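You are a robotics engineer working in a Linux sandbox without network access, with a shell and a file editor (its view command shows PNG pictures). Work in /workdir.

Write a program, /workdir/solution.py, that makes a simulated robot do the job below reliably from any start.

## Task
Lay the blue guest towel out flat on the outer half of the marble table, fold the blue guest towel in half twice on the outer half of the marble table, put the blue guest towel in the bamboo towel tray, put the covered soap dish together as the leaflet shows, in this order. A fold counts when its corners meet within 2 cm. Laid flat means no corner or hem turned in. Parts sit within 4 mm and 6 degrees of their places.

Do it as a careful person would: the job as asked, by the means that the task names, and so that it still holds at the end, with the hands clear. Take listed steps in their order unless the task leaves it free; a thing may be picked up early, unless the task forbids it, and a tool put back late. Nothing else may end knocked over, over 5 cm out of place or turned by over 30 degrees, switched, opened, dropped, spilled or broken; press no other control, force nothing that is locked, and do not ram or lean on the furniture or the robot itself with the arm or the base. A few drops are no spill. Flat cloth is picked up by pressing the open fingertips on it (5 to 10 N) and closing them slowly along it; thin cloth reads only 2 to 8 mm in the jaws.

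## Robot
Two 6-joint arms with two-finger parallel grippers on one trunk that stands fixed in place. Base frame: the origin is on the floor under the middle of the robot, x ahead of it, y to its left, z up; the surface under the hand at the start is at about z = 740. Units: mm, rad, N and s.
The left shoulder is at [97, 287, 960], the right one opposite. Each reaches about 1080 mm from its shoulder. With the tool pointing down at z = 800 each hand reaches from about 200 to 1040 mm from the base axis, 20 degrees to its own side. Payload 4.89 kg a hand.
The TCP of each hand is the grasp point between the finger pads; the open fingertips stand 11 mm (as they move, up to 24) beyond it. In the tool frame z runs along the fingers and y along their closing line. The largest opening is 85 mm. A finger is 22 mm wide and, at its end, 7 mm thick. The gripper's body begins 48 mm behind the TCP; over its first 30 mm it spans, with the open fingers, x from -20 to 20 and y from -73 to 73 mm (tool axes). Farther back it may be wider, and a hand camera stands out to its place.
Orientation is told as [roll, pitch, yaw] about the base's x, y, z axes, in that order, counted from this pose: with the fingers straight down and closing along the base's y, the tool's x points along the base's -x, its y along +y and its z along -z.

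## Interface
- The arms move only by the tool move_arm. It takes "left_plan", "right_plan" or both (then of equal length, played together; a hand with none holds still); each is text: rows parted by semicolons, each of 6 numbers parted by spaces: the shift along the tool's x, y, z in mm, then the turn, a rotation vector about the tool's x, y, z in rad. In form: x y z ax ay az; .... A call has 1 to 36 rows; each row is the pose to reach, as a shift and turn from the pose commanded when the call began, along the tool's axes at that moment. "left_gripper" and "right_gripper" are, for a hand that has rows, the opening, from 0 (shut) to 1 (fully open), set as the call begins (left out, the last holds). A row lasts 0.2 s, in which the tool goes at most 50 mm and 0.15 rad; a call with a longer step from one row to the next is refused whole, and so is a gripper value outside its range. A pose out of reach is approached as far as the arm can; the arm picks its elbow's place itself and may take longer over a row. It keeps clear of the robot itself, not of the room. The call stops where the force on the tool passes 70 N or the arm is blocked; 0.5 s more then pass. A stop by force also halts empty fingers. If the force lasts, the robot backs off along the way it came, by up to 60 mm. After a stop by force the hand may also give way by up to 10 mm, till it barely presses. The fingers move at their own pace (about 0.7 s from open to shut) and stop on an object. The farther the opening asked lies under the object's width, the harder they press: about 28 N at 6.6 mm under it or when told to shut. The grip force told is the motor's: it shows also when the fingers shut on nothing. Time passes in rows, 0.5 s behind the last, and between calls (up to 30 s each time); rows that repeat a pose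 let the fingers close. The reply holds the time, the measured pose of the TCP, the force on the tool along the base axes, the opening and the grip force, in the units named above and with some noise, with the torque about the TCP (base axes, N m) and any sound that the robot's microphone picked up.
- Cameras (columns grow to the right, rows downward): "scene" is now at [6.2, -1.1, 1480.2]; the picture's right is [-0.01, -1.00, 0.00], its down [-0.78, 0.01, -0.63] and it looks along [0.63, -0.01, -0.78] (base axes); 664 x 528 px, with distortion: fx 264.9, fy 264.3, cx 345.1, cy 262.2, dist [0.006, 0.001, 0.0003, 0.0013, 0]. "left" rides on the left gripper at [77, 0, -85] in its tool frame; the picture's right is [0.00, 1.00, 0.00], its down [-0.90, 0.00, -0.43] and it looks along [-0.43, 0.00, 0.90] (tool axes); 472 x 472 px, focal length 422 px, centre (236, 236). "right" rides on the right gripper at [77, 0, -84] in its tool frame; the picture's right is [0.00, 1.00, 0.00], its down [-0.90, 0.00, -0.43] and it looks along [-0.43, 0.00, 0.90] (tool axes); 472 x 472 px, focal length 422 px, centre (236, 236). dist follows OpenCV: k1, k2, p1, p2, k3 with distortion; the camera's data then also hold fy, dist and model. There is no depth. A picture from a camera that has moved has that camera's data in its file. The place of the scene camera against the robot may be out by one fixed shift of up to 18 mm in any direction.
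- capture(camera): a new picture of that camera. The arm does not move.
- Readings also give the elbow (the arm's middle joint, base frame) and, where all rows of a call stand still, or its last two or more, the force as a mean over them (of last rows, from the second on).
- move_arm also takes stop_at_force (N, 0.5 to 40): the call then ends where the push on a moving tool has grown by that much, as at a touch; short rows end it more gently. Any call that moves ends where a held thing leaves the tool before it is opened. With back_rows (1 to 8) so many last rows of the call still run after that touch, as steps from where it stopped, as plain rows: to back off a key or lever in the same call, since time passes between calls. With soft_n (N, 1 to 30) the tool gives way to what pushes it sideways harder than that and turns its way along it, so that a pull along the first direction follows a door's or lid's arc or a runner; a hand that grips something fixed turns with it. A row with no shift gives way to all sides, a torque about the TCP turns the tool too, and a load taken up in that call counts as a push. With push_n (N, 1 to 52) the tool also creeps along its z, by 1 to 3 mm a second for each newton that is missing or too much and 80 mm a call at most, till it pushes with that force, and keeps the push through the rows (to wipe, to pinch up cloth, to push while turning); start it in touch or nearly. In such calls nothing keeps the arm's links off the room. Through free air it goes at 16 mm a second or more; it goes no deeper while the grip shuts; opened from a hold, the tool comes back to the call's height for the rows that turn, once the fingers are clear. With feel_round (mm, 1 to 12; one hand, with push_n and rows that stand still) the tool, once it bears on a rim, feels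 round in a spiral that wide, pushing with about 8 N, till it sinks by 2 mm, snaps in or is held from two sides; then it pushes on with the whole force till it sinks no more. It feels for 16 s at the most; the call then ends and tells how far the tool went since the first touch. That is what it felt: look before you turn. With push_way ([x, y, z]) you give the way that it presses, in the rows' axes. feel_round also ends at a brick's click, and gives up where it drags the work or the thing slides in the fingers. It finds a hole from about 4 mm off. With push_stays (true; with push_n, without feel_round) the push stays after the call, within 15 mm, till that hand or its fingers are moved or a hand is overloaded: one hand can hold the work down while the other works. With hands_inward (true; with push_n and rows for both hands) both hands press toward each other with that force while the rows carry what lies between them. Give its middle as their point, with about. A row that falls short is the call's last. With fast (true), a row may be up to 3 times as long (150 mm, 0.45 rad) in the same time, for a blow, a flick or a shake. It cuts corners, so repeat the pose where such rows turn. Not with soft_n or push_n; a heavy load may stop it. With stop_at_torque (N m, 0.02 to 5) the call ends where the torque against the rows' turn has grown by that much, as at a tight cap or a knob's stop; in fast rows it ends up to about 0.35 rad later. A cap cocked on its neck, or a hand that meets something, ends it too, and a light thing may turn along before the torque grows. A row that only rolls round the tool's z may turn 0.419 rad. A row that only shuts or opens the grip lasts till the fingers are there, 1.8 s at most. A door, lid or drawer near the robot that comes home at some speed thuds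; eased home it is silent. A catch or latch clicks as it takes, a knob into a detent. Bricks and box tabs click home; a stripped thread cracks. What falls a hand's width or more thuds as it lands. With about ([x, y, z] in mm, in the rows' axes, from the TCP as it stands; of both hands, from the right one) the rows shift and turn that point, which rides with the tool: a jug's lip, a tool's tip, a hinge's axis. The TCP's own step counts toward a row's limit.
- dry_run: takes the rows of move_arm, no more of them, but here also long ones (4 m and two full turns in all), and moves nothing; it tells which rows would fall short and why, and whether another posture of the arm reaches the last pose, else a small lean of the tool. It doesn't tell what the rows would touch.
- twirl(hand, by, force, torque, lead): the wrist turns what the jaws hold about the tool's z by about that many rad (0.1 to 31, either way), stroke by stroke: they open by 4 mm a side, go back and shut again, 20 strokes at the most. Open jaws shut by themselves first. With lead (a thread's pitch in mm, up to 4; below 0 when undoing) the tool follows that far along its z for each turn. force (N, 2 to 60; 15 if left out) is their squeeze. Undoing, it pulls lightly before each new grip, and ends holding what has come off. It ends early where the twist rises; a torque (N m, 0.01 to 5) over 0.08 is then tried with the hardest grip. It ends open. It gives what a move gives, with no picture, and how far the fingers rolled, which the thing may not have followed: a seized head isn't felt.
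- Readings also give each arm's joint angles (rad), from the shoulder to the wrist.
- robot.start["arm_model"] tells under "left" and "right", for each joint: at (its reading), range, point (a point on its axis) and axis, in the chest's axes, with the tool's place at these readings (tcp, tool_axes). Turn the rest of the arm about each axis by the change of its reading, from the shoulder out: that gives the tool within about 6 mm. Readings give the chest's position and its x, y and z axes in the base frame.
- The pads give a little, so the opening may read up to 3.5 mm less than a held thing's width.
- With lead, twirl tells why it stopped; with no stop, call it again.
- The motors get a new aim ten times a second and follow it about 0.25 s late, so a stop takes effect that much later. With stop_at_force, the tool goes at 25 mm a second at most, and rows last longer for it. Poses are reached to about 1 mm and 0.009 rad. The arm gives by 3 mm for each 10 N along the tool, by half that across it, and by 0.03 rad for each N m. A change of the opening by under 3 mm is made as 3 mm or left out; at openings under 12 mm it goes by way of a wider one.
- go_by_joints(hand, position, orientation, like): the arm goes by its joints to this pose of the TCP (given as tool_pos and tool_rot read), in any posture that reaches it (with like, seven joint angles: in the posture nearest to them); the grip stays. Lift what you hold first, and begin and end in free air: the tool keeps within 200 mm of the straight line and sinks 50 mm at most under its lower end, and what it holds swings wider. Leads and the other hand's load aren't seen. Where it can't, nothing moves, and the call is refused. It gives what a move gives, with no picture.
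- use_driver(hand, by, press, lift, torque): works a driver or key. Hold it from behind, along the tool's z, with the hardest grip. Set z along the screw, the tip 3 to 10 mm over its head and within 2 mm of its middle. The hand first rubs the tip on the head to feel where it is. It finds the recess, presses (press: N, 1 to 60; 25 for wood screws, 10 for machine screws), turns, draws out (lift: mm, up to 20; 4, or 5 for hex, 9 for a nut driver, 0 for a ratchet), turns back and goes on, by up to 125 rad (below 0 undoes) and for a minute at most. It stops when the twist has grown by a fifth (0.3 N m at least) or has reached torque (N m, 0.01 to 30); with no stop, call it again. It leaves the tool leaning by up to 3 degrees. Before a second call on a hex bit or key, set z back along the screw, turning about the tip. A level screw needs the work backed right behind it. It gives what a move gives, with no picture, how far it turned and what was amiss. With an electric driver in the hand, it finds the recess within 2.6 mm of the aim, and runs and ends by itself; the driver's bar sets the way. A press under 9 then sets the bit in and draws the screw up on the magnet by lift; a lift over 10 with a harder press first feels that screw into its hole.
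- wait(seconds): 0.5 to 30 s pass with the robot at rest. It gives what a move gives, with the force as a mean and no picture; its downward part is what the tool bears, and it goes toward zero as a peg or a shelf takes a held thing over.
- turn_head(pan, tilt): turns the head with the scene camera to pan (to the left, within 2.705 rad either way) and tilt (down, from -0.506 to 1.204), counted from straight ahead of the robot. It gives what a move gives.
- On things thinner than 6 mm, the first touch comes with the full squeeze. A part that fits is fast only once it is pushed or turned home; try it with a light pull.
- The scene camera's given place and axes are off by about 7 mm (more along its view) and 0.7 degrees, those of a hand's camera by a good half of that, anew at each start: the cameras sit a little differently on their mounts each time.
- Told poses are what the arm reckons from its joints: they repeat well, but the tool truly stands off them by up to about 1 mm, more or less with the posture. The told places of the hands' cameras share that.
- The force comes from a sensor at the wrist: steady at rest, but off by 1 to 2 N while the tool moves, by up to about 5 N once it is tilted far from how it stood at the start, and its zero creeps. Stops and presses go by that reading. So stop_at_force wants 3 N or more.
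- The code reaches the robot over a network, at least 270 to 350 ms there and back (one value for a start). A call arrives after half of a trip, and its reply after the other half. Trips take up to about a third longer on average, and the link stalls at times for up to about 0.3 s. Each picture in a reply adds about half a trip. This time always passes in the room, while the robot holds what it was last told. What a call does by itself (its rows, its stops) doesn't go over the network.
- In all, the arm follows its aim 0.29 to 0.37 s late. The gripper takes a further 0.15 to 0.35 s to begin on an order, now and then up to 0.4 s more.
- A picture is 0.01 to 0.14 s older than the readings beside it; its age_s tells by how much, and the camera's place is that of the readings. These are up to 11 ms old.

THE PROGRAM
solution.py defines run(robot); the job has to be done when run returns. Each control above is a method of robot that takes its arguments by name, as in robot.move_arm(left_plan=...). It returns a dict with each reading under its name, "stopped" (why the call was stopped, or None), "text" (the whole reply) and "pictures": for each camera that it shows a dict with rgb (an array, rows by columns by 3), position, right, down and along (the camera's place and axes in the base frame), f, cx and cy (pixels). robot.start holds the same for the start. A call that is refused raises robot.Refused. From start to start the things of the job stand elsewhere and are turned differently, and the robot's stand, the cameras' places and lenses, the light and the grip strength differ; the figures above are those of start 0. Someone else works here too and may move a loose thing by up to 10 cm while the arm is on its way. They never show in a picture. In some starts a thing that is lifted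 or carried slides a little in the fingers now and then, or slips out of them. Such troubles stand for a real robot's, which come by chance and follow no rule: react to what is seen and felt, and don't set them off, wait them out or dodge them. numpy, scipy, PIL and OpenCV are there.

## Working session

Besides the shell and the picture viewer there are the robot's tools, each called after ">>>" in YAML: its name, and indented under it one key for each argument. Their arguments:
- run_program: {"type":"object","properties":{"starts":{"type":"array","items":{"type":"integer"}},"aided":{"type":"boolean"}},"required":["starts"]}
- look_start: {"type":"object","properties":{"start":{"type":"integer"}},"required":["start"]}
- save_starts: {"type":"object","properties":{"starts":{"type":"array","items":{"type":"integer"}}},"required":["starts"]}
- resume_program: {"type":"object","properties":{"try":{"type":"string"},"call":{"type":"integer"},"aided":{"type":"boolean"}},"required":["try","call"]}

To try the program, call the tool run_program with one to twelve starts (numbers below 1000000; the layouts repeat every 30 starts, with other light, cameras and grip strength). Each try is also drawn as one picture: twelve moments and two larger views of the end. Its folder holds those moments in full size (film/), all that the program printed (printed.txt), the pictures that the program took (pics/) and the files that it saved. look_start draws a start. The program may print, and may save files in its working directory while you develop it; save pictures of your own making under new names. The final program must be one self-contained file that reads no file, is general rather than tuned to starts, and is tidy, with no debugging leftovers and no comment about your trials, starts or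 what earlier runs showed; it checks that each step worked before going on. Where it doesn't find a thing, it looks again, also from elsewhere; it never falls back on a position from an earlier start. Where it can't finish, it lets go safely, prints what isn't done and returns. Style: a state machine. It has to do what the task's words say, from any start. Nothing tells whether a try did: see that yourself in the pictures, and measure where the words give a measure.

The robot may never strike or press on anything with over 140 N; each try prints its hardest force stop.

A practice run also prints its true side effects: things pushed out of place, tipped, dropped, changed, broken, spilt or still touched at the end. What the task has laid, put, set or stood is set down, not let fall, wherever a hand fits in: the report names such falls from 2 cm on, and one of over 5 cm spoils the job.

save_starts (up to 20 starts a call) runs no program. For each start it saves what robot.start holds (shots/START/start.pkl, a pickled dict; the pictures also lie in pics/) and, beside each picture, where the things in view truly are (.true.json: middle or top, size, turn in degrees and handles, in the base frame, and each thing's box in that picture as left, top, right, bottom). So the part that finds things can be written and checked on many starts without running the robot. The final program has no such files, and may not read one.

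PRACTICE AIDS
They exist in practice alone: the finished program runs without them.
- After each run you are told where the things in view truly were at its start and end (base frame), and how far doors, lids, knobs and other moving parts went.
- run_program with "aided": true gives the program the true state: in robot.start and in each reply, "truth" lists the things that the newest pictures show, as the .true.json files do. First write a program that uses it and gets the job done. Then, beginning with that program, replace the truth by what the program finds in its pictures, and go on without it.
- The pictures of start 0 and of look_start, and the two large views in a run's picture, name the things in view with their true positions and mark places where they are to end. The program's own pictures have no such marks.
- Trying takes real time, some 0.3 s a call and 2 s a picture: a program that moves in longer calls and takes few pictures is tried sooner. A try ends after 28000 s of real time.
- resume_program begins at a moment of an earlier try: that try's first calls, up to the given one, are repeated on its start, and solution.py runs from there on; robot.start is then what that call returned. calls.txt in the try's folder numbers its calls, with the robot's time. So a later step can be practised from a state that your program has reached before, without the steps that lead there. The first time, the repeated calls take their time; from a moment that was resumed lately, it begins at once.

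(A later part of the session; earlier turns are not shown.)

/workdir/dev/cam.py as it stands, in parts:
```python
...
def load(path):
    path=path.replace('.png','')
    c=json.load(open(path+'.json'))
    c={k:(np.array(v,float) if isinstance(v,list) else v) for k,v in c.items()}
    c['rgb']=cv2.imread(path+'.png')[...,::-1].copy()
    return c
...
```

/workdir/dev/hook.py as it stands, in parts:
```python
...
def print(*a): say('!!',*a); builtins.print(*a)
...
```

```bash
cd /workdir; cat src/c_things.py src/d_towel.py dev/hook.py dev/ids.py dev/build.sh dev/v1.py dev/lib.py dev/mock2.py dev/x1.py
```

```text
# ---------------------------------------------------------------- rigid things

BOARD_TOP = TABLE_Z + 8
TRAY_FLOOR = TABLE_Z + 6

STANDING = (10, 10, 0.1, 0.001, 0.001, 0.1)
LYING = (10, 10, 5, 0.15, 0.15, 0.2)

TRAY = Shape((300, 220, 26), (prism(300, 220, 15, 0, 26), woodiness, 15))
BOARD = Shape((340, 190, 8), (prism(340, 190, 12, 0, 8), darkness, 8))
DISH = Shape((130, 86, 20), (np.vstack([prism(130.2, 86, 14, 0, 5.7), prism(111, 67, 7, 6, 19.5)]), brightness, 8))
GRID = Shape((100, 56, 22), *[(prism(99.6, 8.1, 0.5, 14.5, 22, (0, side)), woodiness, 15)
                              for side in (-24, -8, 8, 24)])
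SOAP = Shape((46, 34, 22), (rounded_block(46, 34, 5.8, 0, 22, 4.6), lilacness, 15))
KNOB = Shape((22, 22, 78), (rounded_block(22, 22, 11, 68, 78, 2), blueness, 25))
COVER = Shape((123, 79, 78), KNOB.pieces[0], (rounded_block(122.7, 79.6, 13.4, 0, 53.5, 4.8), brightness, -5))


def find_front_edge(views):
    """x of the table's front edge, where the picture turns from dark floor to bright marble."""
    middle = np.mean([view.tool.place for view in views], 0)
    chart = Chart(views, middle, (900, 900), TABLE_Z)
    light = np.log(brightness(chart.rgb) + 20)
    rise = np.where(chart.seen[4:] & chart.seen[:-4], np.clip(light[4:] - light[:-4], -0.8, 0.8), 0)
    score = cv2.GaussianBlur(rise.sum(1) * chart.cell, (1, 5), 0).ravel()
    if score.max() < 120:
        return None
    return float(chart.points[np.argmax(score > 0.6 * score.max()) + 4, 0, 0])


def table_chart(views, front, middle_y, width, z, cell=2.0):
    """Chart of the table's outer half, leaving out the floor that shows before its edge."""
    chart = Chart(views, (front + 200, middle_y), (460, width), z, cell)
    camera = views[0].camera.place
    hidden_by_edge = camera[0] + (front - camera[0]) * (camera[2] - z) / (camera[2] - TABLE_Z)
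    chart.seen &= chart.points[..., 0] > hidden_by_edge + 3
    return chart


def find_tray(views, front):
    chart = table_chart(views, front, views[0].tool.place[1], 1100, TABLE_Z + 22, 4.0)
    for guess in chart.rectangles(woodiness, TRAY.size, 40, 2, np.radians(np.arange(50, 131, 4))):
        start = Pose(at(guess.place, TABLE_Z), guess.axes)
        pose, share = TRAY.fit(views, start, STANDING, (15, 8, 4, 2))
        if share > 0.6:
            return pose
    return None


def find_board(views, front):
    chart = table_chart(views, front, views[0].tool.place[1], 900, BOARD_TOP, 3.0)
    for guess in chart.rectangles(darkness, BOARD.size, 20, 3, np.radians(np.arange(-20, 21, 2.5))):
        start = Pose(at(guess.place, TABLE_Z), guess.axes)
        pose, share = BOARD.fit(views, start, STANDING, (8, 4, 2))
        if share > 0.35:
            return pose
    return None


def fit_any_yaw(shape, views, start):
    trials = [Pose(start.place, turn(yaw * UP) @ start.axes) for yaw in np.radians(np.arange(0, 180, 10))]
    return max((shape.fit(views, trial, LYING, (7, 4, 2)) for trial in trials), key=lambda fit: fit[1])


def spot(shape, views, front, board):
    """Rough poses of the things of one shape on and about the board, the clearest first."""
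    mark, channel, height, contrast = {DISH: (DISH, brightness, 5, 15), GRID: (GRID, woodiness, 16, 40),
                                       SOAP: (SOAP, lilacness, 14, 25), COVER: (KNOB, blueness, 72, 40)}[shape]
    chart = table_chart(views, front, board.place[1], 560, BOARD_TOP + height)
    found = []
    for guess in chart.rectangles(channel, mark.size, contrast, 4):
        start = Pose(at(guess.place, BOARD_TOP), guess.axes)
        pose, share = mark.fit(views, start, (10, 10, 2, 0.03, 0.03, 0.2))
        if share > 0.5:
            found.append(fit_any_yaw(shape, views, pose) if shape is COVER else (pose, share))
    return [pose for pose, share in sorted(found, key=lambda fit: -fit[1]) if share > 0.4]


# ---------------------------------------------------------------- the towel

TOWEL_LENGTH, TOWEL_WIDTH = 448.0, 298.0
LAYER = 6.5

End = namedtuple('End', 'middle width')
Tip = namedtuple('Tip', 'place inward clutter')


class Cloth:
    """The towel's outline in a chart."""

    def __init__(self, chart, mask):
        self.chart = chart
        contour = max(cv2.findContours(mask.astype(np.uint8), cv2.RETR_EXTERNAL, cv2.CHAIN_APPROX_NONE)[0], key=len)
        self.mask = cv2.drawContours(np.zeros(mask.shape, np.uint8), [contour], -1, 1, cv2.FILLED) > 0
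        cells = contour[:, 0, ::-1]
        in_view = cv2.erode(chart.seen.astype(np.uint8), np.ones((7, 7)), borderValue=0)[tuple(cells.T)] > 0
        self.whole = bool(in_view.all())
        self.outline = chart.place(cells[in_view])
        self.middle = chart.points[self.mask].mean(0)
        self.area = self.mask.sum() * chart.cell ** 2
        self.box, self.length, self.width = chart.box(self.mask)

    def around(self, point, radius):
        """Share of the disc round a point that the cloth covers, and the way to that cloth's middle."""
        offsets = np.mgrid[-radius:radius:25j, -radius:radius:25j, 0:1].reshape(3, -1).T
        offsets = offsets[np.linalg.norm(offsets, axis=1) <= radius]
        covered = self.chart.read(self.mask, point + offsets)
        return covered.mean(), unit(covered @ offsets)

    def tips(self):
        """The points that stick out of the outline; a free, smooth corner has little clutter."""
        hull = cv2.convexHull(self.outline[:, :2].astype(np.float32), returnPoints=False)[:, 0]
        sharpness = [(self.around(point, 22)[0] + self.around(point, 45)[0], k) for k, point in
                     enumerate(self.outline[hull])]
        tips = []
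        for score, k in sorted(sharpness):
            point = self.outline[hull[k]]
            if score < 0.8 and all(distance(point, tip.place) > 60 for tip in tips):
                crowding = np.mean([self.around(point, radius)[0] for radius in (45, 90)])
                tips.append(Tip(point, self.around(point, 45)[1], crowding + self.wrinkles(point)))
        return tips

    def wrinkles(self, point):
        """How uneven the cloth's shading is near a point."""
        inner = cv2.erode(self.mask.astype(np.uint8), np.ones((7, 7))) > 0
        inner &= np.linalg.norm(self.chart.points - point, axis=-1) < 65
        slope = np.hypot(*np.gradient(np.log(brightness(self.chart.rgb) + 10), self.chart.cell))
        return float(min(4 * slope[inner].mean(), 0.12)) if inner.any() else 0.12

    def lengthwise(self):
        """The direction of the long side, pointing to the left."""
        return self.box.axes[:, 0] * np.sign(self.box.axes[1, 0] or 1)

    def end(self, outward):
        """The middle of the edge that faces outward and the cloth's width near it, or None if not in view."""
        across = np.cross(UP, outward)
        ahead, aside = self.outline @ outward, self.outline @ across
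        depth = ahead.max() - ahead
        flanks = aside[(depth > 30) & (depth < 90)]
        if len(flanks) < 20 or np.ptp(flanks) < 80:
            return None
        split = (flanks.min() + flanks.max()) / 2
        low, high = np.median(flanks[flanks < split]), np.median(flanks[flanks > split])
        edge = ahead[(depth < 60) & (abs(aside - (low + high) / 2) < 0.35 * (high - low))]
        if len(edge) < 20:
            return None
        return End(at(edge.mean() * outward + (low + high) / 2 * across, TABLE_Z), float(high - low))

    def corner(self, first, second, near):
        """Where the two straight edges next to a corner meet, and how much of its tip is missing.

        first and second are roughly the edges' outward normals; near is roughly the corner.
        """
        nearby = self.outline[np.linalg.norm((self.outline - near)[:, :2], axis=1) < 110]
        if len(nearby) < 20:
            return None, np.inf
        tip = nearby[np.argmax(nearby @ (first + second))]
        lines = []
        for normal, along in ((first, second), (second, first)):
            back, inset = (tip - nearby) @ along, (tip - nearby) @ normal
            edge = (back > 12) & (back < 70) & (inset < back)
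            if edge.sum() < 8:
                return None, np.inf
            lines.append(np.polyfit(back[edge], inset[edge], 1))
        (slope_a, inset_a), (slope_b, inset_b) = lines
        insets = np.linalg.solve([[1, -slope_a], [-slope_b, 1]], [inset_a, inset_b])
        point = tip - insets[0] * first - insets[1] * second
        return point, distance(point, tip) + 30 * abs(slope_a + slope_b)

    def corners(self):
        """The four corners in turn, the first two on one short side, and the worst flaw among them."""
        along, across = self.box.axes[:, 0], self.box.axes[:, 1]
        found = [self.corner(a * along, b * across, to_base(self.box, (a * self.length / 2, b * self.width / 2, 0)))
                 for a, b in ((1, 1), (1, -1), (-1, -1), (-1, 1))]
        return [point for point, _ in found], max(flaw for _, flaw in found)

    def lies_flat(self):
        corners, flaw = self.corners()
        if not self.whole or flaw > 20:
            return False
        sides = np.linalg.norm(corners - np.roll(corners, -1, 0), axis=1)
        return bool((sides > np.tile([TOWEL_WIDTH - 20, TOWEL_LENGTH - 28], 2)).all()
                    and self.area > 0.9 * TOWEL_LENGTH * TOWEL_WIDTH)


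def find_cloth(views, middle, z, size=(560, 760), cell=1.5):
    chart = Chart(views, middle, size, z, cell)
    blue = blueness(chart.rgb)
    patches = chart.blobs(blue > 45, 4000, speck=3)
    if not patches:
        return None
    return Cloth(chart, chart.blobs(blue > 0.45 * np.median(blue[patches[0]]), 4000, speck=3)[0])


def find_tips(views, middle):
    """Tips of the towel's outline; those that two cameras show are placed where their rays meet."""
    sightings = []
    for view in views:
        cloth = find_cloth([view], middle, TABLE_Z + LAYER)
        sightings += [(tip, view) for tip in (cloth.tips() if cloth else [])]
    tips = []
    for tip, view in sorted(sightings, key=lambda entry: distance(entry[0].place, entry[1].camera.place)):
        if any(distance(tip.place[:2], known.place[:2]) < 55 for known in tips):
            continue
        ray = view.camera.place - tip.place
        for twin, other in sightings:
            if other is not view and distance(twin.place, tip.place) < 55:
                rays = np.c_[ray, twin.place - other.camera.place]
                shares = np.linalg.lstsq(rays, twin.place - tip.place, rcond=None)[0]
                if distance(rays @ shares, twin.place - tip.place) < 10:
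                    rise = np.clip(shares[0] * ray[2], 0, 40)
                    tip = Tip(tip.place + ray * rise / ray[2], tip.inward, (tip.clutter + twin.clutter) / 2)
                break
        tips.append(tip)
    return sorted(tips, key=lambda tip: tip.clutter)


# ---- development hook (not part of the final program)
import builtins, pickle, time, traceback
_log=open('log.txt','w'); LOG=[]; TRUTH={}
np.set_printoptions(precision=1,suppress=True,linewidth=220)
def say(*a): builtins.print(*a,file=_log,flush=True)
def print(*a): say('!!',*a); builtins.print(*a)
class Spy:
    def __init__(s,robot): s.r=robot; s.start=robot.start; s.last=dict(robot.start); s.state=''; s.n=0; s.job=None
    def __getattr__(s,k): return getattr(s.r,k)
    def move_arm(s,**a):
        o=s.r.move_arm(**a); s.last.update(o); s.n+=1
        hs=[h for h in HANDS if h+'_plan' in a]
        say('  %3d %5.1f'%(s.n,o['t']),'%2d'%(a[hs[0]+'_plan'].count(';')+1),' | '.join('%s %s F%s w%.1f'%(h[0],np.array(o[h+'_tool_pos']),np.round(o[h+'_ft_force']).astype(int),o[h+'_width']) for h in hs),
            ' '.join(k for k in a if not k.startswith(HANDS)),(o['stopped'] or '')[:110])
        return o
    def capture(s,camera):
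        o=s.r.capture(camera=camera); s.n+=1
        LOG.append(dict(tag=s.state,cam=camera,pic=o['pictures'][camera],truth=o.get('truth'),width=s.last.get(camera+'_width'),n=s.n,t=s.last['t']))
        for t in o.get('truth') or []:
            if t['name']=='blue guest towel':
                C=np.array(t['own_corners']).astype(int)
                if TRUTH.get('C')!=C.tolist(): say('      towel',C.tolist(),t['lies_open'])
                TRUTH['C']=C.tolist()
        return o
def _wrap(name):
    f=getattr(Job,name)
    def g(self):
        self.arms.robot.state=name; say(name,'(call %d)'%self.arms.robot.n)
        out=f(self)
        if name=='find_surroundings': say('    front %.0f limit %.0f'%(self.front,self.limit))
        if name=='inspect_towel':
            K,fl=self.cloth.corners(); say('    whole',self.cloth.whole,'area %.3f flaw %.1f'%(self.cloth.area/448/298,fl),np.linalg.norm(K-np.roll(K,-1,0),axis=1) if fl<999 else '',self.tips and [(t.place,round(t.clutter,2)) for t in self.tips.values()])
        if name=='fold_lengthwise' and self.ends: say('    ends',[(e.middle,round(e.width,1)) for e in self.ends.values()])
        if name in('fold_across','stow') and self.cloth: say('    stack %.1f %.1f'%(self.cloth.length,self.cloth.width),self.cloth.whole)
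        return ROUTE(self,name,out)
    g.__name__=name; setattr(Job,name,g)
for _n in 'survey find_surroundings make_room return_tray inspect_towel lay_out shake_out fold_lengthwise check_strip fold_across check_stack stow check_tray find_dish fetch_part look_for_part place_part check_part recover finish'.split():
    if hasattr(Job,_n): _wrap(_n)
_fit=Shape.fit
def _fit2(self,views,start,slack,*a):
    p,q=_fit(self,views,start,slack,*a); import sys
    who=sys._getframe(1).f_code.co_name
    if who in('examine','place_part','check_part','find_dish','slide_tray'):
        nm=[k for k in('TRAY','DISH','GRID','SOAP','COVER') if globals()[k] is self][0]
        say('    fit',nm,self.middle(p),'yaw %.1f tilt %.1f q %.2f'%(np.degrees(heading(p.axes[:,0])),np.degrees(tilt_of(p)),q),'d',to_own(start,self.middle(p))-self.size*UP/2)
        LOG[-1].setdefault('fits',[]).append((nm,tuple(start),tuple(p),q,len(views)))
    return p,q
Shape.fit=_fit2
def ROUTE(job,name,out): return out
def SETUP(job,robot): pass
def run(robot):
    t0=time.time(); spy=Spy(robot); job=Job(spy); SETUP(job,robot)
    try: job.run()
    except Exception: say(traceback.format_exc()); builtins.print(traceback.format_exc()[-600:])
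    finally: pickle.dump(LOG,open('log.pkl','wb')); say('wall %.0f'%(time.time()-t0))
IDS=[(0, [611.0, -11.0]), (1, [704.0, 136.0]), (2, [543.0, 25.0]), (3, [493.0, 239.0]), (4, [607.0, 2.0]), (5, [536.0, 144.0]), (6, [628.0, 132.0]), (7, [593.0, 151.0]), (8, [642.0, 87.0]), (9, [691.0, 61.0]), (10, [487.0, 90.0]), (11, [548.0, 130.0]), (12, [613.0, 166.0]), (13, [639.0, 171.0]), (14, [635.0, 183.0]), (15, [738.0, 155.0]), (16, [625.0, 141.0]), (17, [702.0, 62.0]), (18, [575.0, 110.0]), (19, [695.0, 121.0]), (20, [640.0, 104.0]), (21, [614.0, 179.0]), (22, [599.0, 114.0]), (23, [726.0, 19.0]), (24, [494.0, 95.0]), (25, [716.0, 62.0]), (26, [506.0, 39.0]), (27, [580.0, 203.0]), (28, [654.0, 180.0]), (29, [704.0, -4.0])]
def which(robot):
    c=[t for t in robot.start['truth'] if t['name']=='blue guest towel'][0]['centre']
    return min(IDS,key=lambda r:distance(r[1],c[:2]))[0]
#!/bin/sh
cd /workdir
if [ "$1" = final ]; then cat src/?_*.py > solution.py; else cat src/?_*.py dev/hook.py dev/ids.py $1 > solution.py; fi
python3 -m py_compile solution.py && wc -l solution.py
from lib import *
import sys
run=sys.argv[1]; ims=[]
for spec in sys.argv[2].split(','):
    s,ns=spec.split(':')
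    L=pickle.load(open(f'/workdir/runs/{run}_start{s}/log.pkl','rb'))
    for n in ns.split('+'):
        e=[e for e in L if e['n']==int(n)][0]
        im=e['pic']['rgb'].copy(); cv2.putText(im,f"{s}:{n} {e['tag']} {e['cam']}",(4,16),0,.55,(255,0,0),2); ims.append(im)
k=int(sys.argv[3]) if len(sys.argv)>3 else 3
while len(ims)%k: ims.append(ims[0]*0)
M=np.vstack([np.hstack(ims[i:i+k]) for i in range(0,len(ims),k)])
cv2.imwrite('/workdir/dev/a.png',M[...,::-1])
import sys,glob,pickle,time
sys.path.insert(0,'/workdir/dev')
for _f in sorted(glob.glob('/workdir/src/[a-d]_*.py')): exec(compile(open(_f).read(),_f,'exec'))
from cam import logs,get,thing,label,mont,save
np.set_printoptions(precision=2,suppress=True,linewidth=200)
def mounts(L,start=None):
    M={}
    for h in HANDS:
        c=[calibrate(e['pic']) for e in L if e['cam']==h and e['width']>84][:3]
        if start is not None: c.append(calibrate(pickle.load(open(f'/workdir/shots/{start}/start.pkl','rb'))['pictures'][h]))
        M[h]=max(c,key=lambda c:c.share)
    return M
def V(e,M): return View(e['pic'],M[e['cam']],e['width'])
def draw(view,items,k=2,crop=None):
    im=cv2.resize((255*(np.clip(view.rgb,0,255)/255)**.7).astype(np.uint8),None,fx=k,fy=k,interpolation=cv2.INTER_CUBIC)
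    for shape,pose in items:
        for pts,px,n,ch,c in shape.outline(view,pose):
            for p in px: cv2.circle(im,tuple(np.rint((p+.5)*k-.5).astype(int)),0 if k<3 else 1,(255,0,0),-1)
    if crop:
        c=np.clip(((view.project(to_base(items[0][1],items[0][0].size*UP/2))+.5)*k).astype(int),crop//2,472*k-crop//2); im=im[c[1]-crop//2:c[1]+crop//2,c[0]-crop//2:c[0]+crop//2]
    return im
def show(ch): return np.clip(ch.rgb[::-1,::-1],0,255).astype(np.uint8).copy()
def px(ch,p):
    c=(np.asarray(p)[:2]-ch.corner[:2])/ch.cell
    return int(round(ch.rgb.shape[1]-1-c[1])),int(round(ch.rgb.shape[0]-1-c[0]))
"""Kinematic stand-in with a crude renderer; the towel's shape is scripted by the job's state."""
import pickle,json,numpy as np,sys,os,cv2
G={'__name__':'sol'}
os.makedirs('/tmp/mock',exist_ok=True); os.chdir('/tmp/mock')
exec(compile(open('/workdir/solution.py').read(),'solution.py','exec'),G)
globals().update({k:v for k,v in G.items() if not k.startswith('__') and k!='print'})
class Refused(Exception): pass
class Mock:
    Refused=Refused
    def __init__(s,n):
        s.start=pickle.load(open(f'/workdir/shots/{n}/start.pkl','rb'))
        T=json.load(open(f'/workdir/shots/{n}/pics/000_scene.true.json'))['things']
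        s.o={k:v for k,v in s.start.items() if k not in('pictures','arm_model')}
        s.P={h:Pose(np.array(s.o[h+'_tool_pos']),downward(*s.o[h+'_tool_rot'][::-1])) for h in HANDS}
        s.things=[]; s.held=None; s.start['truth']=T
        for t in T:
            sh={'bamboo drain grid':GRID,'lavender guest soap':SOAP,'china soap dish cover':COVER,'china soap dish':DISH,'soap board':BOARD,'bamboo towel tray':TRAY}.get(t['name'])
            if sh: s.things.append([sh,level(np.array(t['centre'])-UP*(14 if sh is TRAY else sh.size[2]/2),np.radians(t['yaw']+(90 if sh is BOARD else 0)))])
            if sh is BOARD: s.tx,s.ty=t['centre'][0]+5,t['centre'][1]-355
        c=np.array([s.tx,s.ty,746.]); s.towel=c+np.array([[-110,-100,0],[-50,0,0],[-60,120,0],[20,60,0],[110,20,0],[90,-70,0],[0,-60,0]])
    def rect(s,c,a,b,z): s.towel=at(c,z)+np.array([[-a,-b,0],[-a,b,0],[a,b,0],[a,-b,0]])/2
    def move_arm(s,**a):
        n=[]; st=s.spy.state; job=s.job
        for h in s.P:
            if h+'_plan' in a:
                rows=np.array([[float(v) for v in r.split()] for r in a[h+'_plan'].split(';')]); n.append(len(rows))
                assert 1<=len(rows)<=36
                q=np.vstack([np.zeros(6),rows])
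                assert np.linalg.norm(np.diff(q[:,:3],axis=0),axis=1).max()<=50,'step'
                r=Rotation.from_rotvec(q[:,3:]); assert (r[:-1].inv()*r[1:]).magnitude().max()<=.15+1e-6,'turn'
                if h+'_gripper' in a:
                    assert 0<=a[h+'_gripper']<=1; w=85*a[h+'_gripper']; was=s.o[h+'_gripper_force']; tip=to_base(s.P[h],UP*20); s.o[h+'_gripper_force']=0
                    if st=='fetch_part' and w<PARTS[job.seated].width:
                        th=min((t for t in s.things if t[0] is PARTS[job.seated].shape),key=lambda t:distance(t[1].place[:2],tip[:2])); s.held=(h,th,compose(inverse(s.P[h]),th[1])); w=PARTS[job.seated].width-1; s.o[h+'_gripper_force']=28
                    elif w==0:
                        w=5; s.o[h+'_gripper_force']=28
                        if st in('make_room','return_tray'): th=[t for t in s.things if t[0] is TRAY][0]; s.held=(h,th,compose(inverse(s.P[h]),th[1]))
                    elif was:
                        s.held=None
                        if st=='lay_out': s.rect((job.front+175,job.middle_y),296,446,746)
                        if st=='fold_lengthwise': s.rect((job.front+107,job.middle_y),150,446,746)
                        if st=='fold_across': s.rect(tip+85*LEFT,150,225,753)
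                        if st=='stow': s.rect(job.tray.place,150,225,759)
                    s.o[h+'_width']=w
                s.P[h]=compose(s.P[h],Pose(rows[-1,:3],turn(rows[-1,3:])))
                s.o[h+'_tool_pos']=list(s.P[h].place.round(1)); s.o[h+'_tool_rot']=list(Rotation.from_matrix(s.P[h].axes@np.diag([-1.,1,-1])).as_euler('xyz'))
                s.o[h+'_ft_force']=[0,0,7 if 'push_n' in a else 0]
                if s.held and s.held[0]==h:
                    old=s.held[1][1]; s.held[1][1]=compose(s.P[h],s.held[2])
                    if st=='return_tray': s.towel=s.towel+s.held[1][1].place-old.place
        assert len(set(n))==1
        s.o['t']+=.2*n[0]+1.0
        return dict(s.o,pictures={})
    def dry_run(s,**a): return dict(text='dry',stopped=None)
    def wait(s,seconds): return dict(s.o,pictures={})
    def capture(s,camera):
        s.o['t']+=.35; cam=compose(s.P[camera],CAMERA); im=np.full((1416,1416,3),(70,55,30),np.uint8)
        def poly(P,col,hull=True):
            own=to_own(cam,P)
            if own[:,2].min()<5:
                if not hull: return
                own=own[own[:,2]>5]
                if len(own)<3: return
            px=np.rint(((236+422*own[:,:2]/own[:,2:])*3-.5)*4).astype(np.int32)
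            cv2.fillPoly(im,[cv2.convexHull(px) if hull else px],col,shift=2)
        X,Y=np.meshgrid(np.linspace(s.tx-215,s.tx+600,12),np.linspace(s.ty-635,s.ty+635,12)); poly(np.c_[X.ravel(),Y.ravel(),X.ravel()*0+740],(225,225,220))
        col={TRAY:(190,140,70),BOARD:(150,160,170),DISH:(240,240,240),GRID:(170,110,50),SOAP:(180,140,210),COVER:(235,235,235)}
        L=sorted(s.things,key=lambda t:(t[0] not in(TRAY,BOARD),t[0] is not DISH,t[0].middle(t[1])[2]))
        for sh,p in L[:2]: poly(to_base(p,sh.vertices),col[sh])
        poly(s.towel,(70,130,200),False)
        for sh,p in L[2:]:
            for v,ch,c in sh.pieces[::-1]: poly(to_base(p,v),(60,100,190) if ch is blueness else col[sh])
        w=s.o[camera+'_width']
        for sd in(-1,1): poly(to_base(s.P[camera],prism(22,6.5,.5,-40,fingertip(w),(0,sd*(w/2+3.3)))),(60,60,60))
        im=cv2.resize(im,(472,472),interpolation=cv2.INTER_AREA); cv2.imwrite('/tmp/mock/%03d.png'%s.spy.n,im[...,::-1])
        return dict(text='taken',stopped=None,truth=[dict(name='blue guest towel',own_corners=s.towel[:4],lies_open=1)],pictures={camera:dict(rgb=im,position=cam.place,right=cam.axes[:,0],down=cam.axes[:,1],along=cam.axes[:,2],f=422,cx=236,cy=236)})
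m=Mock(int(sys.argv[1])); old=G['SETUP']
def setup(job,robot): m.job=job; m.spy=job.arms.robot; old(job,robot)
G['SETUP']=setup
G['calibrate']=lambda p: Calibration(EXACT_MOUNT,np.ones(3),1.0)
G['run'](m); print('sim time',m.o['t'])
def SETUP(job,robot):
    job.id=which(robot); say('start',job.id)
    job.dish_only=job.id in (5,8,11,21,26,29)
def ROUTE(job,name,out):
    if job.dish_only and name=='find_surroundings': job.done=4; return job.find_dish
    if not job.dish_only and name=='return_tray' and out==job.find_dish: return job.finish
    if name=='inspect_towel' and job.tries['lay the towel out flat']>4 and out!=job.fold_lengthwise: return job.finish
    if job.arms.readings['t']>200: return None
    return out
```

```bash
cd /workdir; for s in 4 18 24 2; do echo "== $s"; grep -n -B8 -A4 -m1 "fell short" runs/012_start$s/log.txt | cut -c1-300; done; echo; for s in 0 16; do echo "== $s";  grep -B9 "F1 pinched" runs/012_start$s/log.txt | cut -c1-250; done; ls runs/012_start4; tail -20 runs/012_start4/calls.txt | cut -c1-250
```

```text
== 4
59-   58  99.3  3 r [ 519.2 -153.5  766. ] F[0 0 2] w60.5 push_n 
60-   59 100.8  3 r [ 519.4 -152.9  764.6] F[-1  0  5] w60.9 push_n 
61-   60 104.3  2 r [ 519.5 -152.5  771.5] F[-1  2  9] w8.0 push_n 
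62-F2 pinched True [8.0]
63-      towel [[473, -188, 779], [469, -200, 743], [434, 242, 743], [446, 239, 750]] 0.48
64-   62 109.3 18 r [512.2 140.7 850.1] F[-1  0  2] w7.3  
65-      towel [[454, 130, 865], [445, 97, 831], [434, 242, 743], [446, 239, 750]] 0.26
66-   64 111.7  8 r [512.2 192.  816.9] F[-1  0  2] w7.3  
67:!! Interrupted: the right hand fell short
68-recover (call 64)
69-   65 113.0  2 r [512.1 192.1 781.5] F[-2  1  4] w7.3  
70-   66 114.5  1 r [512.1 191.1 780.8] F[-1  1  2] w32.5  
71-   67 115.8  3 r [512.  201.1 798.2] F[-1  1  1] w32.5  
== 18
52-   50  95.8 11 l [460.4 260.4 818.7] F[ 2 -2 -1] w4.0 | r [ 451.2 -150.5  817.4] F[1 2 0] w3.6  
53-      towel [[461, -171, 795], [380, -161, 748], [391, 283, 743], [487, 266, 787]] 0.51
54-   53  99.1  6 l [421.1 264.7 780.5] F[ 2 -3 -1] w4.0 | r [ 411.4 -148.2  780.8] F[1 2 0] w3.6  
55-      towel [[423, -169, 759], [378, -160, 745], [386, 282, 743], [451, 270, 754]] 0.5
56-F1 aim [array([432.2, 263.8, 760. ]), array([ 422.6, -148.3,  760. ])]
57-   56 101.9  1 l [421.  265.5 780.5] F[ 2  0 -1] w40.0 | r [ 411.5 -149.1  780.7] F[ 1 -1  0] w39.6  
58-      towel [[441, -164, 767], [378, -160, 745], [386, 281, 743], [451, 272, 765]] 0.51
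59-   59 104.4  3 l [409.8 265.9 800.5] F[3 0 0] w40.0 | r [ 396.5 -147.8  807.4] F[1 0 0] w39.6  
60:!! Interrupted: the left hand fell short
61-recover (call 59)
62-   60 105.7  3 l [409.8 266.1 803.7] F[2 0 0] w40.0 | r [ 396.7 -147.8  838.4] F[ 1 -2 -1] w39.6  
63-!! Interrupted: the left hand fell short
64-recover (call 60)
== 24
73-    whole True area 0.983 flaw 5.8 [289.9 441.8 294.5 442.5] [(array([584.9, 275.8, 749.6]), np.float32(0.31)), (array([292.3, 265.7, 746.5]), np.float32(0.33))]
74-   73 159.7 12 l [593.6 299.7 890. ] F[0 0 0] w44.4 | r [ 597.9 -108.8  889.1] F[0 0 1] w43.9  
75-   74 161.6  4 l [594.  299.7 770.1] F[0 0 1] w44.4 | r [ 597.9 -108.4  768.9] F[0 0 0] w43.9  
76-   75 163.2  3 l [593.8 299.4 765.6] F[0 0 5] w44.4 | r [ 597.9 -108.6  764.6] F[ 0 -1  7] w44.4 push_n 
77-   76 165.9  2 l [594.4 299.5 767.7] F[-1  0  8] w3.7 | r [ 597.2 -108.   767. ] F[-1  0  7] w4.8 push_n 
78-F1 pinched True [3.7, 4.8]
79-      towel [[597, -119, 760], [340, -130, 748], [334, 313, 746], [595, 314, 745]] 0.94
80-   79 170.5 12 l [437.9 298.1 842. ] F[-1  0 -1] w3.2 | r [ 427.3 -111.4  836.8] F[0 2 0] w3.9  
81:!! Interrupted: the left hand fell short
82-recover (call 79)
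83-   80 172.1  3 l [437.8 298.  780. ] F[-1  0  0] w3.2 | r [ 427.5 -112.2  779.2] F[0 2 0] w3.9  
84-   81 174.0  1 l [437.7 298.  780. ] F[-1  0  0] w29.2 | r [ 427.4 -112.2  779.3] F[0 1 0] w28.8  
85-   82 175.4  3 l [430.8 298.1 789.8] F[-1  0 -2] w29.2 | r [ 409.1 -112.7  802.7] F[0 1 0] w28.8  
== 2
57-   54 109.0  4 l [693.  182.5 769.4] F[0 0 1] w52.0 | r [417.9 180.2 769.9] F[0 0 0] w52.4  
58-   55 110.6  3 l [693.1 182.6 762.9] F[0 1 5] w52.0 | r [417.6 180.5 764.6] F[-1  0  5] w52.4 push_n 
59-   56 116.8  2 l [690.4 182.  766.3] F[-7 -2  6] w6.8 | r [420.6 180.6 767.8] F[ 6 -1  7] w2.4 push_n 
60-F1 pinched True [6.8, 2.4]
61-      towel [[707, -235, 743], [418, -240, 743], [423, 183, 749], [691, 183, 744]] 1.0
62-   59 122.7 20 l [ 682.7 -139.3  844.2] F[ 0  0 -1] w6.0 | r [ 439.6 -142.4  847.8] F[0 0 0] w2.4  
63-      towel [[707, -235, 743], [418, -239, 743], [442, -139, 830], [682, -131, 824]] 0.56
64-   62 125.2 10 l [ 681.9 -167.4  826.5] F[0 0 0] w6.0 | r [ 441.4 -182.3  819.4] F[-1  0  1] w2.4  
65:!! Interrupted: the left hand fell short
66-recover (call 62)
67-   63 126.6  2 r [ 441.1 -182.5  781.8] F[-1 -1  1] w2.4  
68-   64 128.3  1 r [ 441.  -182.5  781.8] F[0 0 1] w27.2  
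69-   65 129.9  3 r [ 442.3 -200.2  823.2] F[-1  0  0] w27.2  

== 0
   33  70.1  9 l [ 554.   111.  1171.3] F[ 0  0 -1] w85.3 | r [ 554.1 -172.5 1170.5] F[0 1 0] w85.3  
      towel [[703, -247, 743], [407, -237, 747], [420, 203, 743], [706, 198, 744]] 1.0
    whole True area 0.970 flaw 5.8 [285.6 444.1 293.3 438. ] [(array([616.1, 147.6, 746.9]), np.float32(0.31)), (array([ 500.5, -104. ,  753.8]), np.float32(0.27))]
   36  73.7  8 l [694.1 187.1 888.2] F[0 0 0] w52.5 | r [ 691.6 -235.9  889.2] F[0 1 0] w52.5  
   37  75.6  4 l [694.8 186.9 768.3] F[0 1 0] w52.5 | r [ 691.9 -235.6  768.9] F[1 0 0] w52.5  
   38  77.2  3 l [694.9 186.9 762.9] F[-1  1  7] w52.7 | r [ 692.3 -236.   763.8] F[0 0 5] w52.5 push_n 
   39  83.4  2 l [694.8 184.6 767. ] F[-2 -5  8] w4.4 | r [ 692.1 -234.3  767.4] F[0 5 7] w0.0 push_n 
   40  86.5  1 l [694.8 184.8 767.8] F[0 0 0] w52.1 | r [ 692.1 -234.   767.5] F[0 0 0] w52.5  
   41  88.2  3 l [694.6 187.1 808. ] F[ 0  0 -1] w52.1 | r [ 691.6 -236.   809.9] F[0 1 0] w52.5  
F1 pinched False [52.1, 52.5]
== 16
   34  73.6  9 l [ 554.8  199.  1171.6] F[ 0  0 -1] w85.3 | r [ 554.6  -85.3 1171.5] F[ 1 -1  0] w85.3  
      towel [[716, -151, 743], [420, -136, 746], [425, 301, 743], [713, 289, 743]] 0.98
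    whole True area 0.962 flaw 6.1 [289.7 433.8 294.8 436.8] [(array([643.3, 299.7, 752. ]), np.float32(0.28)), (array([534.8,  57.8, 770.1]), np.float32(0.35))]
   37  78.0 11 l [701.5 277.5 888.4] F[0 0 0] w51.9 | r [433.6 289.7 889. ] F[1 0 0] w52.5  
   38  79.9  4 l [701.9 277.5 767.9] F[ 0 -1  0] w51.9 | r [434.1 289.2 769. ] F[1 0 1] w52.5  
   39  81.5  3 l [702.3 277.3 763.6] F[0 1 7] w52.5 | r [433.8 289.3 765. ] F[1 0 4] w52.5 push_n 
   40  87.6  2 l [700.1 277.8 767.1] F[-5 -2  7] w4.1 | r [435.1 289.1 768.2] F[5 0 7] w0.0 push_n 
   41  90.7  1 l [700.2 277.7 767.5] F[0 0 0] w51.9 | r [435.5 289.2 768.6] F[1 0 0] w52.5  
   42  92.3  3 l [701.5 277.9 808.5] F[0 0 0] w51.9 | r [433.4 289.2 809.5] F[1 1 0] w52.5  
F1 pinched False [51.9, 52.5]
calls.txt
film
film.png
log.pkl
log.txt
pics
printed.txt
solution.py
58 99.3 s move_arm
59 100.8 s move_arm
60 104.3 s move_arm
61 104.6 s capture
62 109.3 s move_arm
63 109.6 s capture
64 111.7 s move_arm
65 113.0 s move_arm
66 114.5 s move_arm
67 115.8 s move_arm
68 116.9 s move_arm
69 118.0 s move_arm
70 119.1 s move_arm
71 120.2 s move_arm
72 121.3 s move_arm
73 122.5 s move_arm
74 123.6 s move_arm
75 124.7 s move_arm
76 125.8 s move_arm
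77 126.9 s move_arm
```

```bash
cd /workdir; python3 -c "
import pickle,json
s=pickle.load(open('shots/0/start.pkl','rb'))
for h in ('left','right'):
    print(h,json.dumps(s['arm_model'][h]))
print([k for k in s])
L=pickle.load(open('runs/012_start12/log.pkl','rb'))
for t in L[-1]['truth']: print(json.dumps(t))
print([(e['n'],e['tag'],e['cam']) for e in L])
"
```

```text
left {"at": [-0.27489, 0.21764, 0.0, 1.72788, 1.94395, 1.57062, -0.27279], "range": [[-2.96706, 2.96706], [-1.65806, 1.95477], [0.0, 0.0], [0.03491, 2.86234], [-1.15192, 4.76475], [-2.96706, 2.96706], [-3.05433, 3.05433]], "point": [[60.0, 420.0, 0.0], [97.5, 287.2, 0.0], [97.5, 287.2, 0.0], [150.2, 438.2, 415.0], [501.3, 537.2, 271.5], [535.8, 415.0, 271.5], [631.9, 442.0, 171.4]], "axis": [[0.0, 0.0, -1.0], [-0.2714, 0.9625, 0.0], [0.0, 0.0, 0.0], [-0.2714, 0.9625, 0.0], [0.2714, -0.9625, 0.0], [0.9625, 0.2714, -0.0015], [0.0014, 0.0007, 1.0]], "slides": [false, false, false, false, false, false, false], "tcp": [631.7, 441.9, 29.3], "tool_axes": [[-1.0, -0.002, 0.0014], [-0.002, 1.0, -0.0007], [-0.0014, -0.0007, -1.0]]}
right {"at": [0.2419, 0.14678, 0.0, 1.82387, 1.971, 1.57062, 0.24173], "range": [[-2.96706, 2.96706], [-1.65806, 1.95477], [0.0, 0.0], [0.03491, 2.86234], [-1.15192, 4.76475], [-2.96706, 2.96706], [-3.05433, 3.05433]], "point": [[60.0, -420.0, 0.0], [26.9, -286.0, 0.0], [26.9, -286.0, 0.0], [118.7, -398.3, 420.4], [469.3, -311.8, 267.8], [438.8, -188.5, 267.8], [535.9, -164.5, 167.8]], "axis": [[0.0, 0.0, 1.0], [-0.2396, 0.9709, 0.0], [0.0, 0.0, 0.0], [-0.2396, 0.9709, 0.0], [0.2396, -0.9709, 0.0], [-0.9709, -0.2396, -0.0003], [0.0002, 0.0002, -1.0]], "slides": [false, false, false, false, false, false, false], "tcp": [536.0, -164.5, 25.8], "tool_axes": [[-1.0, -0.0001, -0.0002], [-0.0001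, 1.0, 0.0002], [0.0002, 0.0002, -1.0]]}
['stopped', 'text', 't', 'left_tool_pos', 'left_tool_rot', 'left_ft_force', 'left_torque', 'left_width', 'left_gripper_force', 'left_joint angles', 'left_elbow', 'right_tool_pos', 'right_tool_rot', 'right_ft_force', 'right_torque', 'right_width', 'right_gripper_force', 'right_joint angles', 'right_elbow', 'chest position', 'chest axes', 'head pan, tilt', 'pictures', 'arm_model']
{"name": "blue guest towel", "centre": [537.0, -375.0, 759.0], "corners": [[453.0, -474.0, 756.0], [604.0, -479.0, 749.0], [611.0, -266.0, 750.0], [462.0, -252.0, 751.0]], "top_z": 788.0, "own_corners": [[472.0, -272.0, 760.0], [452.0, -291.0, 760.0], [462.0, -252.0, 751.0], [481.0, -276.0, 755.0]], "lies_open": 0.28}
{"name": "outer half of the marble table", "top": [613.0, 100.0, 740.0], "size": [1270.0, 420.0], "yaw": 90.0}
{"name": "tray", "top": [537.0, -373.0, 746.0], "size": [288.0, 208.0], "yaw": -91.0}
{"name": "bamboo drain grid", "centre": [488.0, 559.0, 758.0], "size": [100.0, 56.0, 22.0], "yaw": -15.0, "tilt": 10, "foot_top_z": [740.0, 775.0]}
{"name": "lavender guest soap", "centre": [471.0, 371.0, 759.0], "size": [46.0, 34.0, 22.0], "yaw": 85.0, "tilt": 0, "foot_top_z": [748.0, 770.0]}
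{"name": "lavender guest soap", "centre": [443.0, 462.0, 759.0], "size": [46.0, 34.0, 22.0], "yaw": -7.0, "tilt": 0, "foot_top_z": [748.0, 770.0]}
{"name": "china soap dish cover", "centre": [766.0, 551.0, 785.0], "size": [123.0, 79.0, 78.0], "yaw": 36.0, "tilt": 5, "foot_top_z": [740.0, 830.0]}
{"name": "bamboo towel tray", "centre": [537.0, -373.0, 754.0], "size": [300.0, 220.0, 28.0], "yaw": -91.0, "tilt": 0, "foot_top_z": [740.0, 768.0]}
{"name": "china soap dish", "centre": [620.0, 455.0, 758.0], "size": [130.0, 86.0, 20.0], "yaw": -90.0, "tilt": 0, "foot_top_z": [748.0, 768.0]}
{"name": "soap board", "centre": [608.0, 455.0, 744.0], "size": [190.0, 340.0, 8.0], "yaw": -90.0, "tilt": 0, "foot_top_z": [740.0, 748.0]}
[(2, 'survey', 'left'), (3, 'survey', 'right'), (5, 'find_surroundings', 'left'), (6, 'find_surroundings', 'right'), (8, 'make_room', 'right'), (16, 'make_room', 'right'), (18, 'inspect_towel', 'left'), (19, 'inspect_towel', 'right'), (21, 'lay_out', 'left'), (22, 'lay_out', 'right'), (34, 'inspect_towel', 'left'), (35, 'inspect_towel', 'right'), (40, 'exp', 'left'), (41, 'exp', 'right'), (43, 'exp', 'left'), (44, 'exp', 'right'), (46, 'exp', 'left'), (47, 'exp', 'right'), (49, 'exp', 'left'), (50, 'exp', 'right'), (53, 'exp', 'left'), (54, 'exp', 'right'), (61, 'exp', 'right'), (63, 'exp', 'right'), (65, 'exp', 'right'), (67, 'exp', 'right'), (70, 'exp', 'right'), (73, 'exp', 'right'), (78, 'exp', 'right'), (80, 'exp', 'right'), (82, 'exp', 'right'), (86, 'exp', 'right')]
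```

```bash
cd /workdir/dev; python3 v1.py 012 12:40+43+46+49+53+41+44+47+50+54 5
```

```text
(no output)
```

View /workdir/dev/a.png

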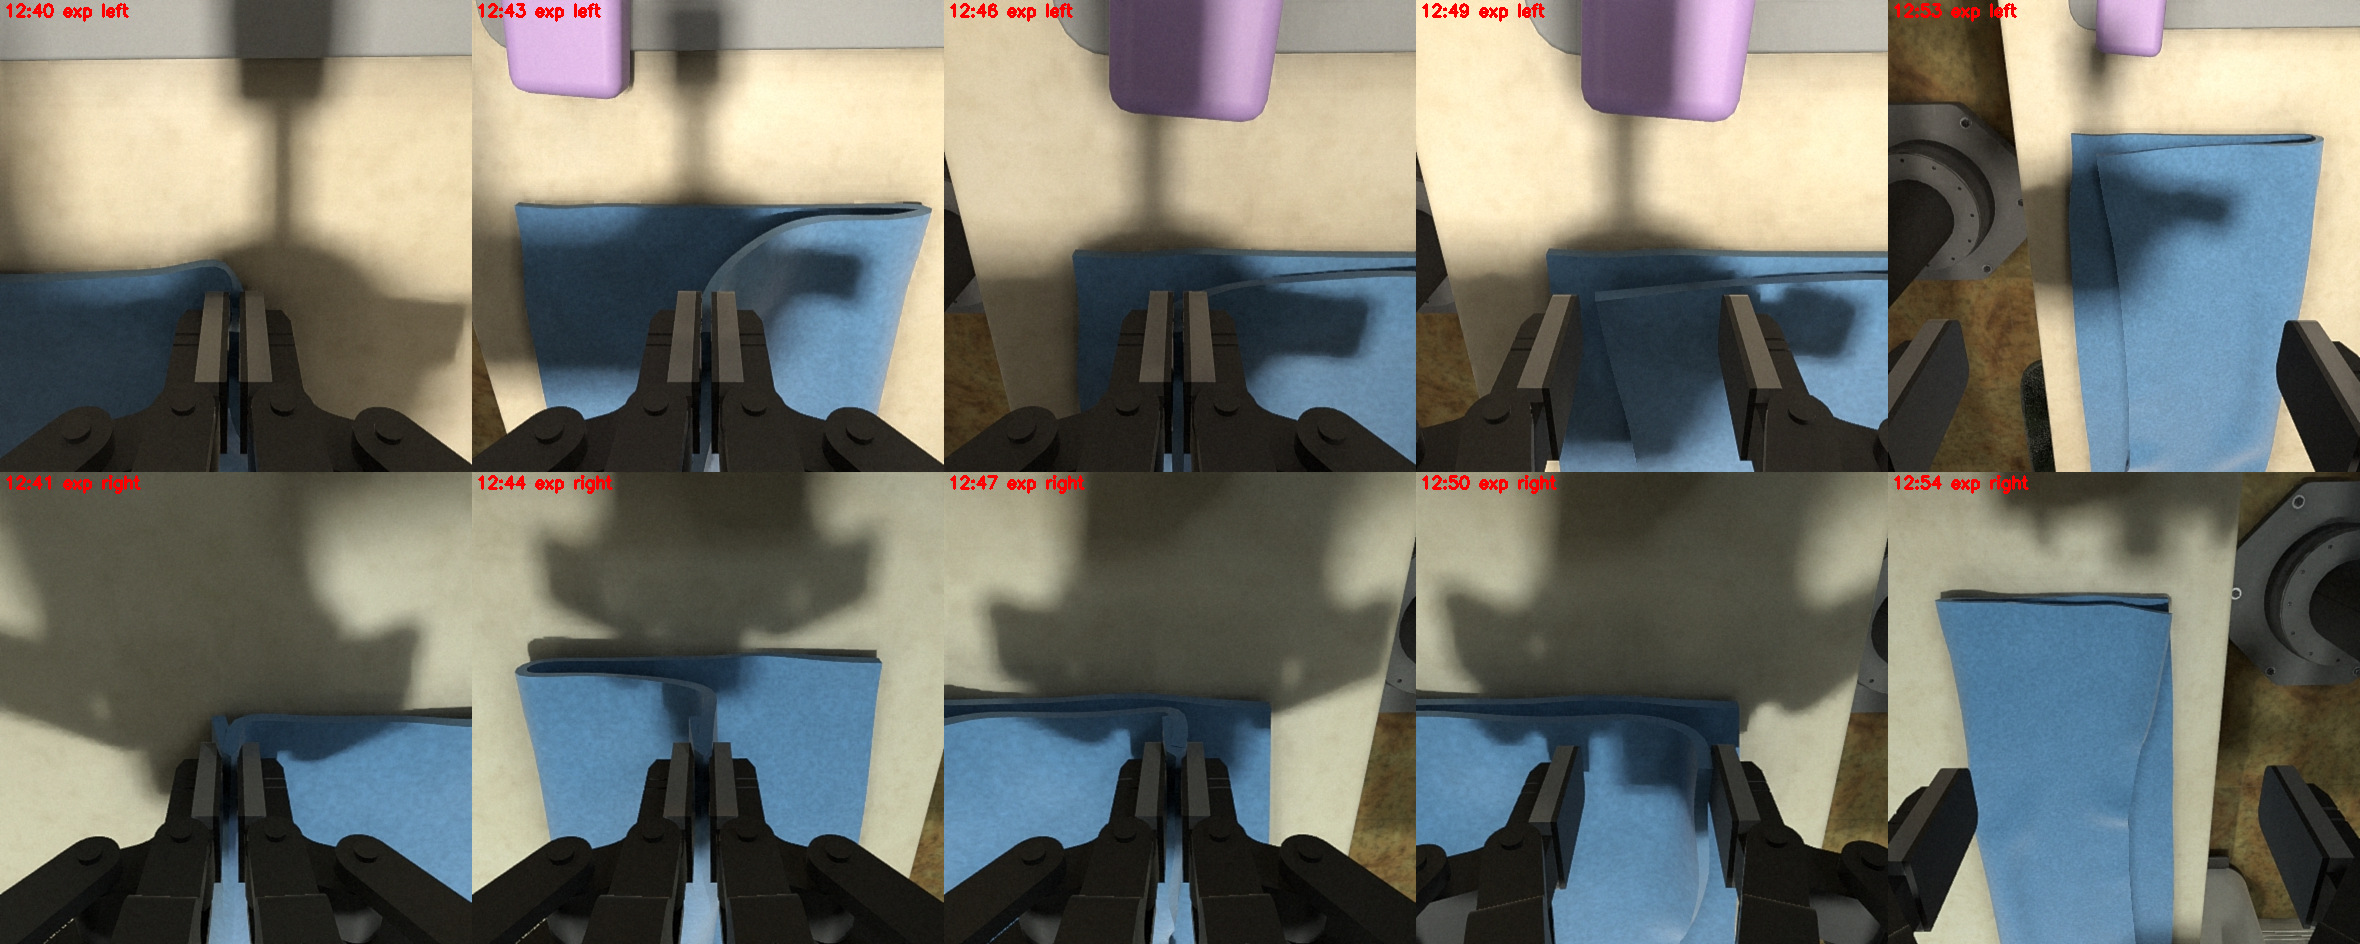

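```bash
cd /workdir/dev; python3 v1.py 012 12:61+63+65+67+70+73+78+80+82+86 5; grep -A45 "RESULT F1" ../runs/012_start12/log.txt | cut -c1-170; python3 -c "import mujoco" ; nproc
```

```text
RESULT F1 [ 16. -11.   9.] [ 0.  6. 15.]
   55  91.6  8 l [ 466.1  409.  1020.6] F[0 1 0] w85.0  
   56  94.9 12 r [ 468.  -115.   892.4] F[0 0 0] w60.5  
   57  96.6  4 r [ 467.3 -115.6  772.6] F[1 0 1] w60.5  
   58  98.1  3 r [ 467.6 -115.6  766.5] F[-1  0  2] w60.5 push_n 
   59  99.6  3 r [ 467.3 -115.2  764.6] F[0 0 4] w60.8 push_n 
   60 103.5  2 r [ 467.8 -115.3  770. ] F[-1 -2  8] w10.8 push_n 
F2 pinched True [10.8]
      towel [[444, -123, 770], [443, -133, 745], [427, 283, 743], [442, 272, 752]] 0.52
   62 108.3 17 r [462.2 168.2 848.3] F[ 0 -1  0] w7.9  
      towel [[437, 156, 844], [435, 155, 820], [427, 283, 743], [442, 272, 752]] 0.31
   64 111.4  8 r [461.4 238.3 794.6] F[ 0 -1  0] w7.9  
      towel [[437, 226, 790], [434, 225, 766], [426, 287, 743], [442, 276, 752]] 0.28
F2 aim [array([462.3, 237.4, 771. ])]
   66 113.6  1 r [461.6 238.2 794.8] F[0 0 0] w40.0  
      towel [[432, 246, 786], [430, 231, 782], [426, 287, 743], [442, 276, 752]] 0.28
   68 115.6  3 r [462.1 238.1 839.9] F[ 0 -1  0] w40.0  
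   69 117.3  4 r [468.2 239.  936.3] F[0 0 0] w85.3  
      towel [[438, 293, 756], [433, 281, 760], [426, 287, 743], [442, 277, 749]] 0.29
RESULT F2 [[16.0, -10.0, 6.0], [12.0, 6.0, 13.0], [7.0, -6.0, 17.0]] spread 19
   71 119.0  1 l [ 466.4  408.7 1020.4] F[ 1  0 -1] w85.0  
   72 120.7  4 r [536.  175.5 981.1] F[ 0 -1  0] w85.3  
stack 227.14427185058594 162.44589233398438
   74 123.3  6 r [504.2  86.2 770.1] F[ 0 -1  1] w69.8  
   75 124.8  3 r [504.5  86.  766.1] F[ 1 -1  3] w69.8 push_n 
   76 126.4  3 r [504.2  86.9 764.6] F[ 0 -1  4] w70.6 push_n 
   77 129.2  2 r [505.1  87.7 772.4] F[ 0  3 11] w18.0 push_n 
C pinched True 18.0
      towel [[443, 276, 756], [436, 262, 761], [430, 272, 743], [445, 261, 749]] 0.26
   79 134.8 21 r [ 538.8 -199.8 1001.6] F[0 0 0] w17.3  
      towel [[473, -170, 797], [463, -148, 820], [468, -182, 760], [482, -192, 790]] 0.09
   81 140.4 21 r [ 534.1 -455.3  793.5] F[0 0 0] w17.3  
      towel [[472, -272, 760], [452, -291, 760], [462, -252, 751], [481, -276, 755]] 0.27
   83 142.6  1 r [ 534.  -456.1  793.3] F[0 0 0] w45.4  
   84 144.2  3 r [ 534.1 -455.5  838.3] F[0 0 1] w45.4  
   85 146.1  5 r [ 569.4 -373.3  986.6] F[-1 -1  0] w85.3  
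RESULT C [[19.0, -24.0, 4.0], [10.0, -20.0, 9.0], [-10.0, -39.0, 9.0]] spread 40
!! Not done: fold the towel in half
!! Not done: fold the towel in half again
!! Not done: put the towel in the tray
!! Not done: put the soap dish together
wall 416
2
```

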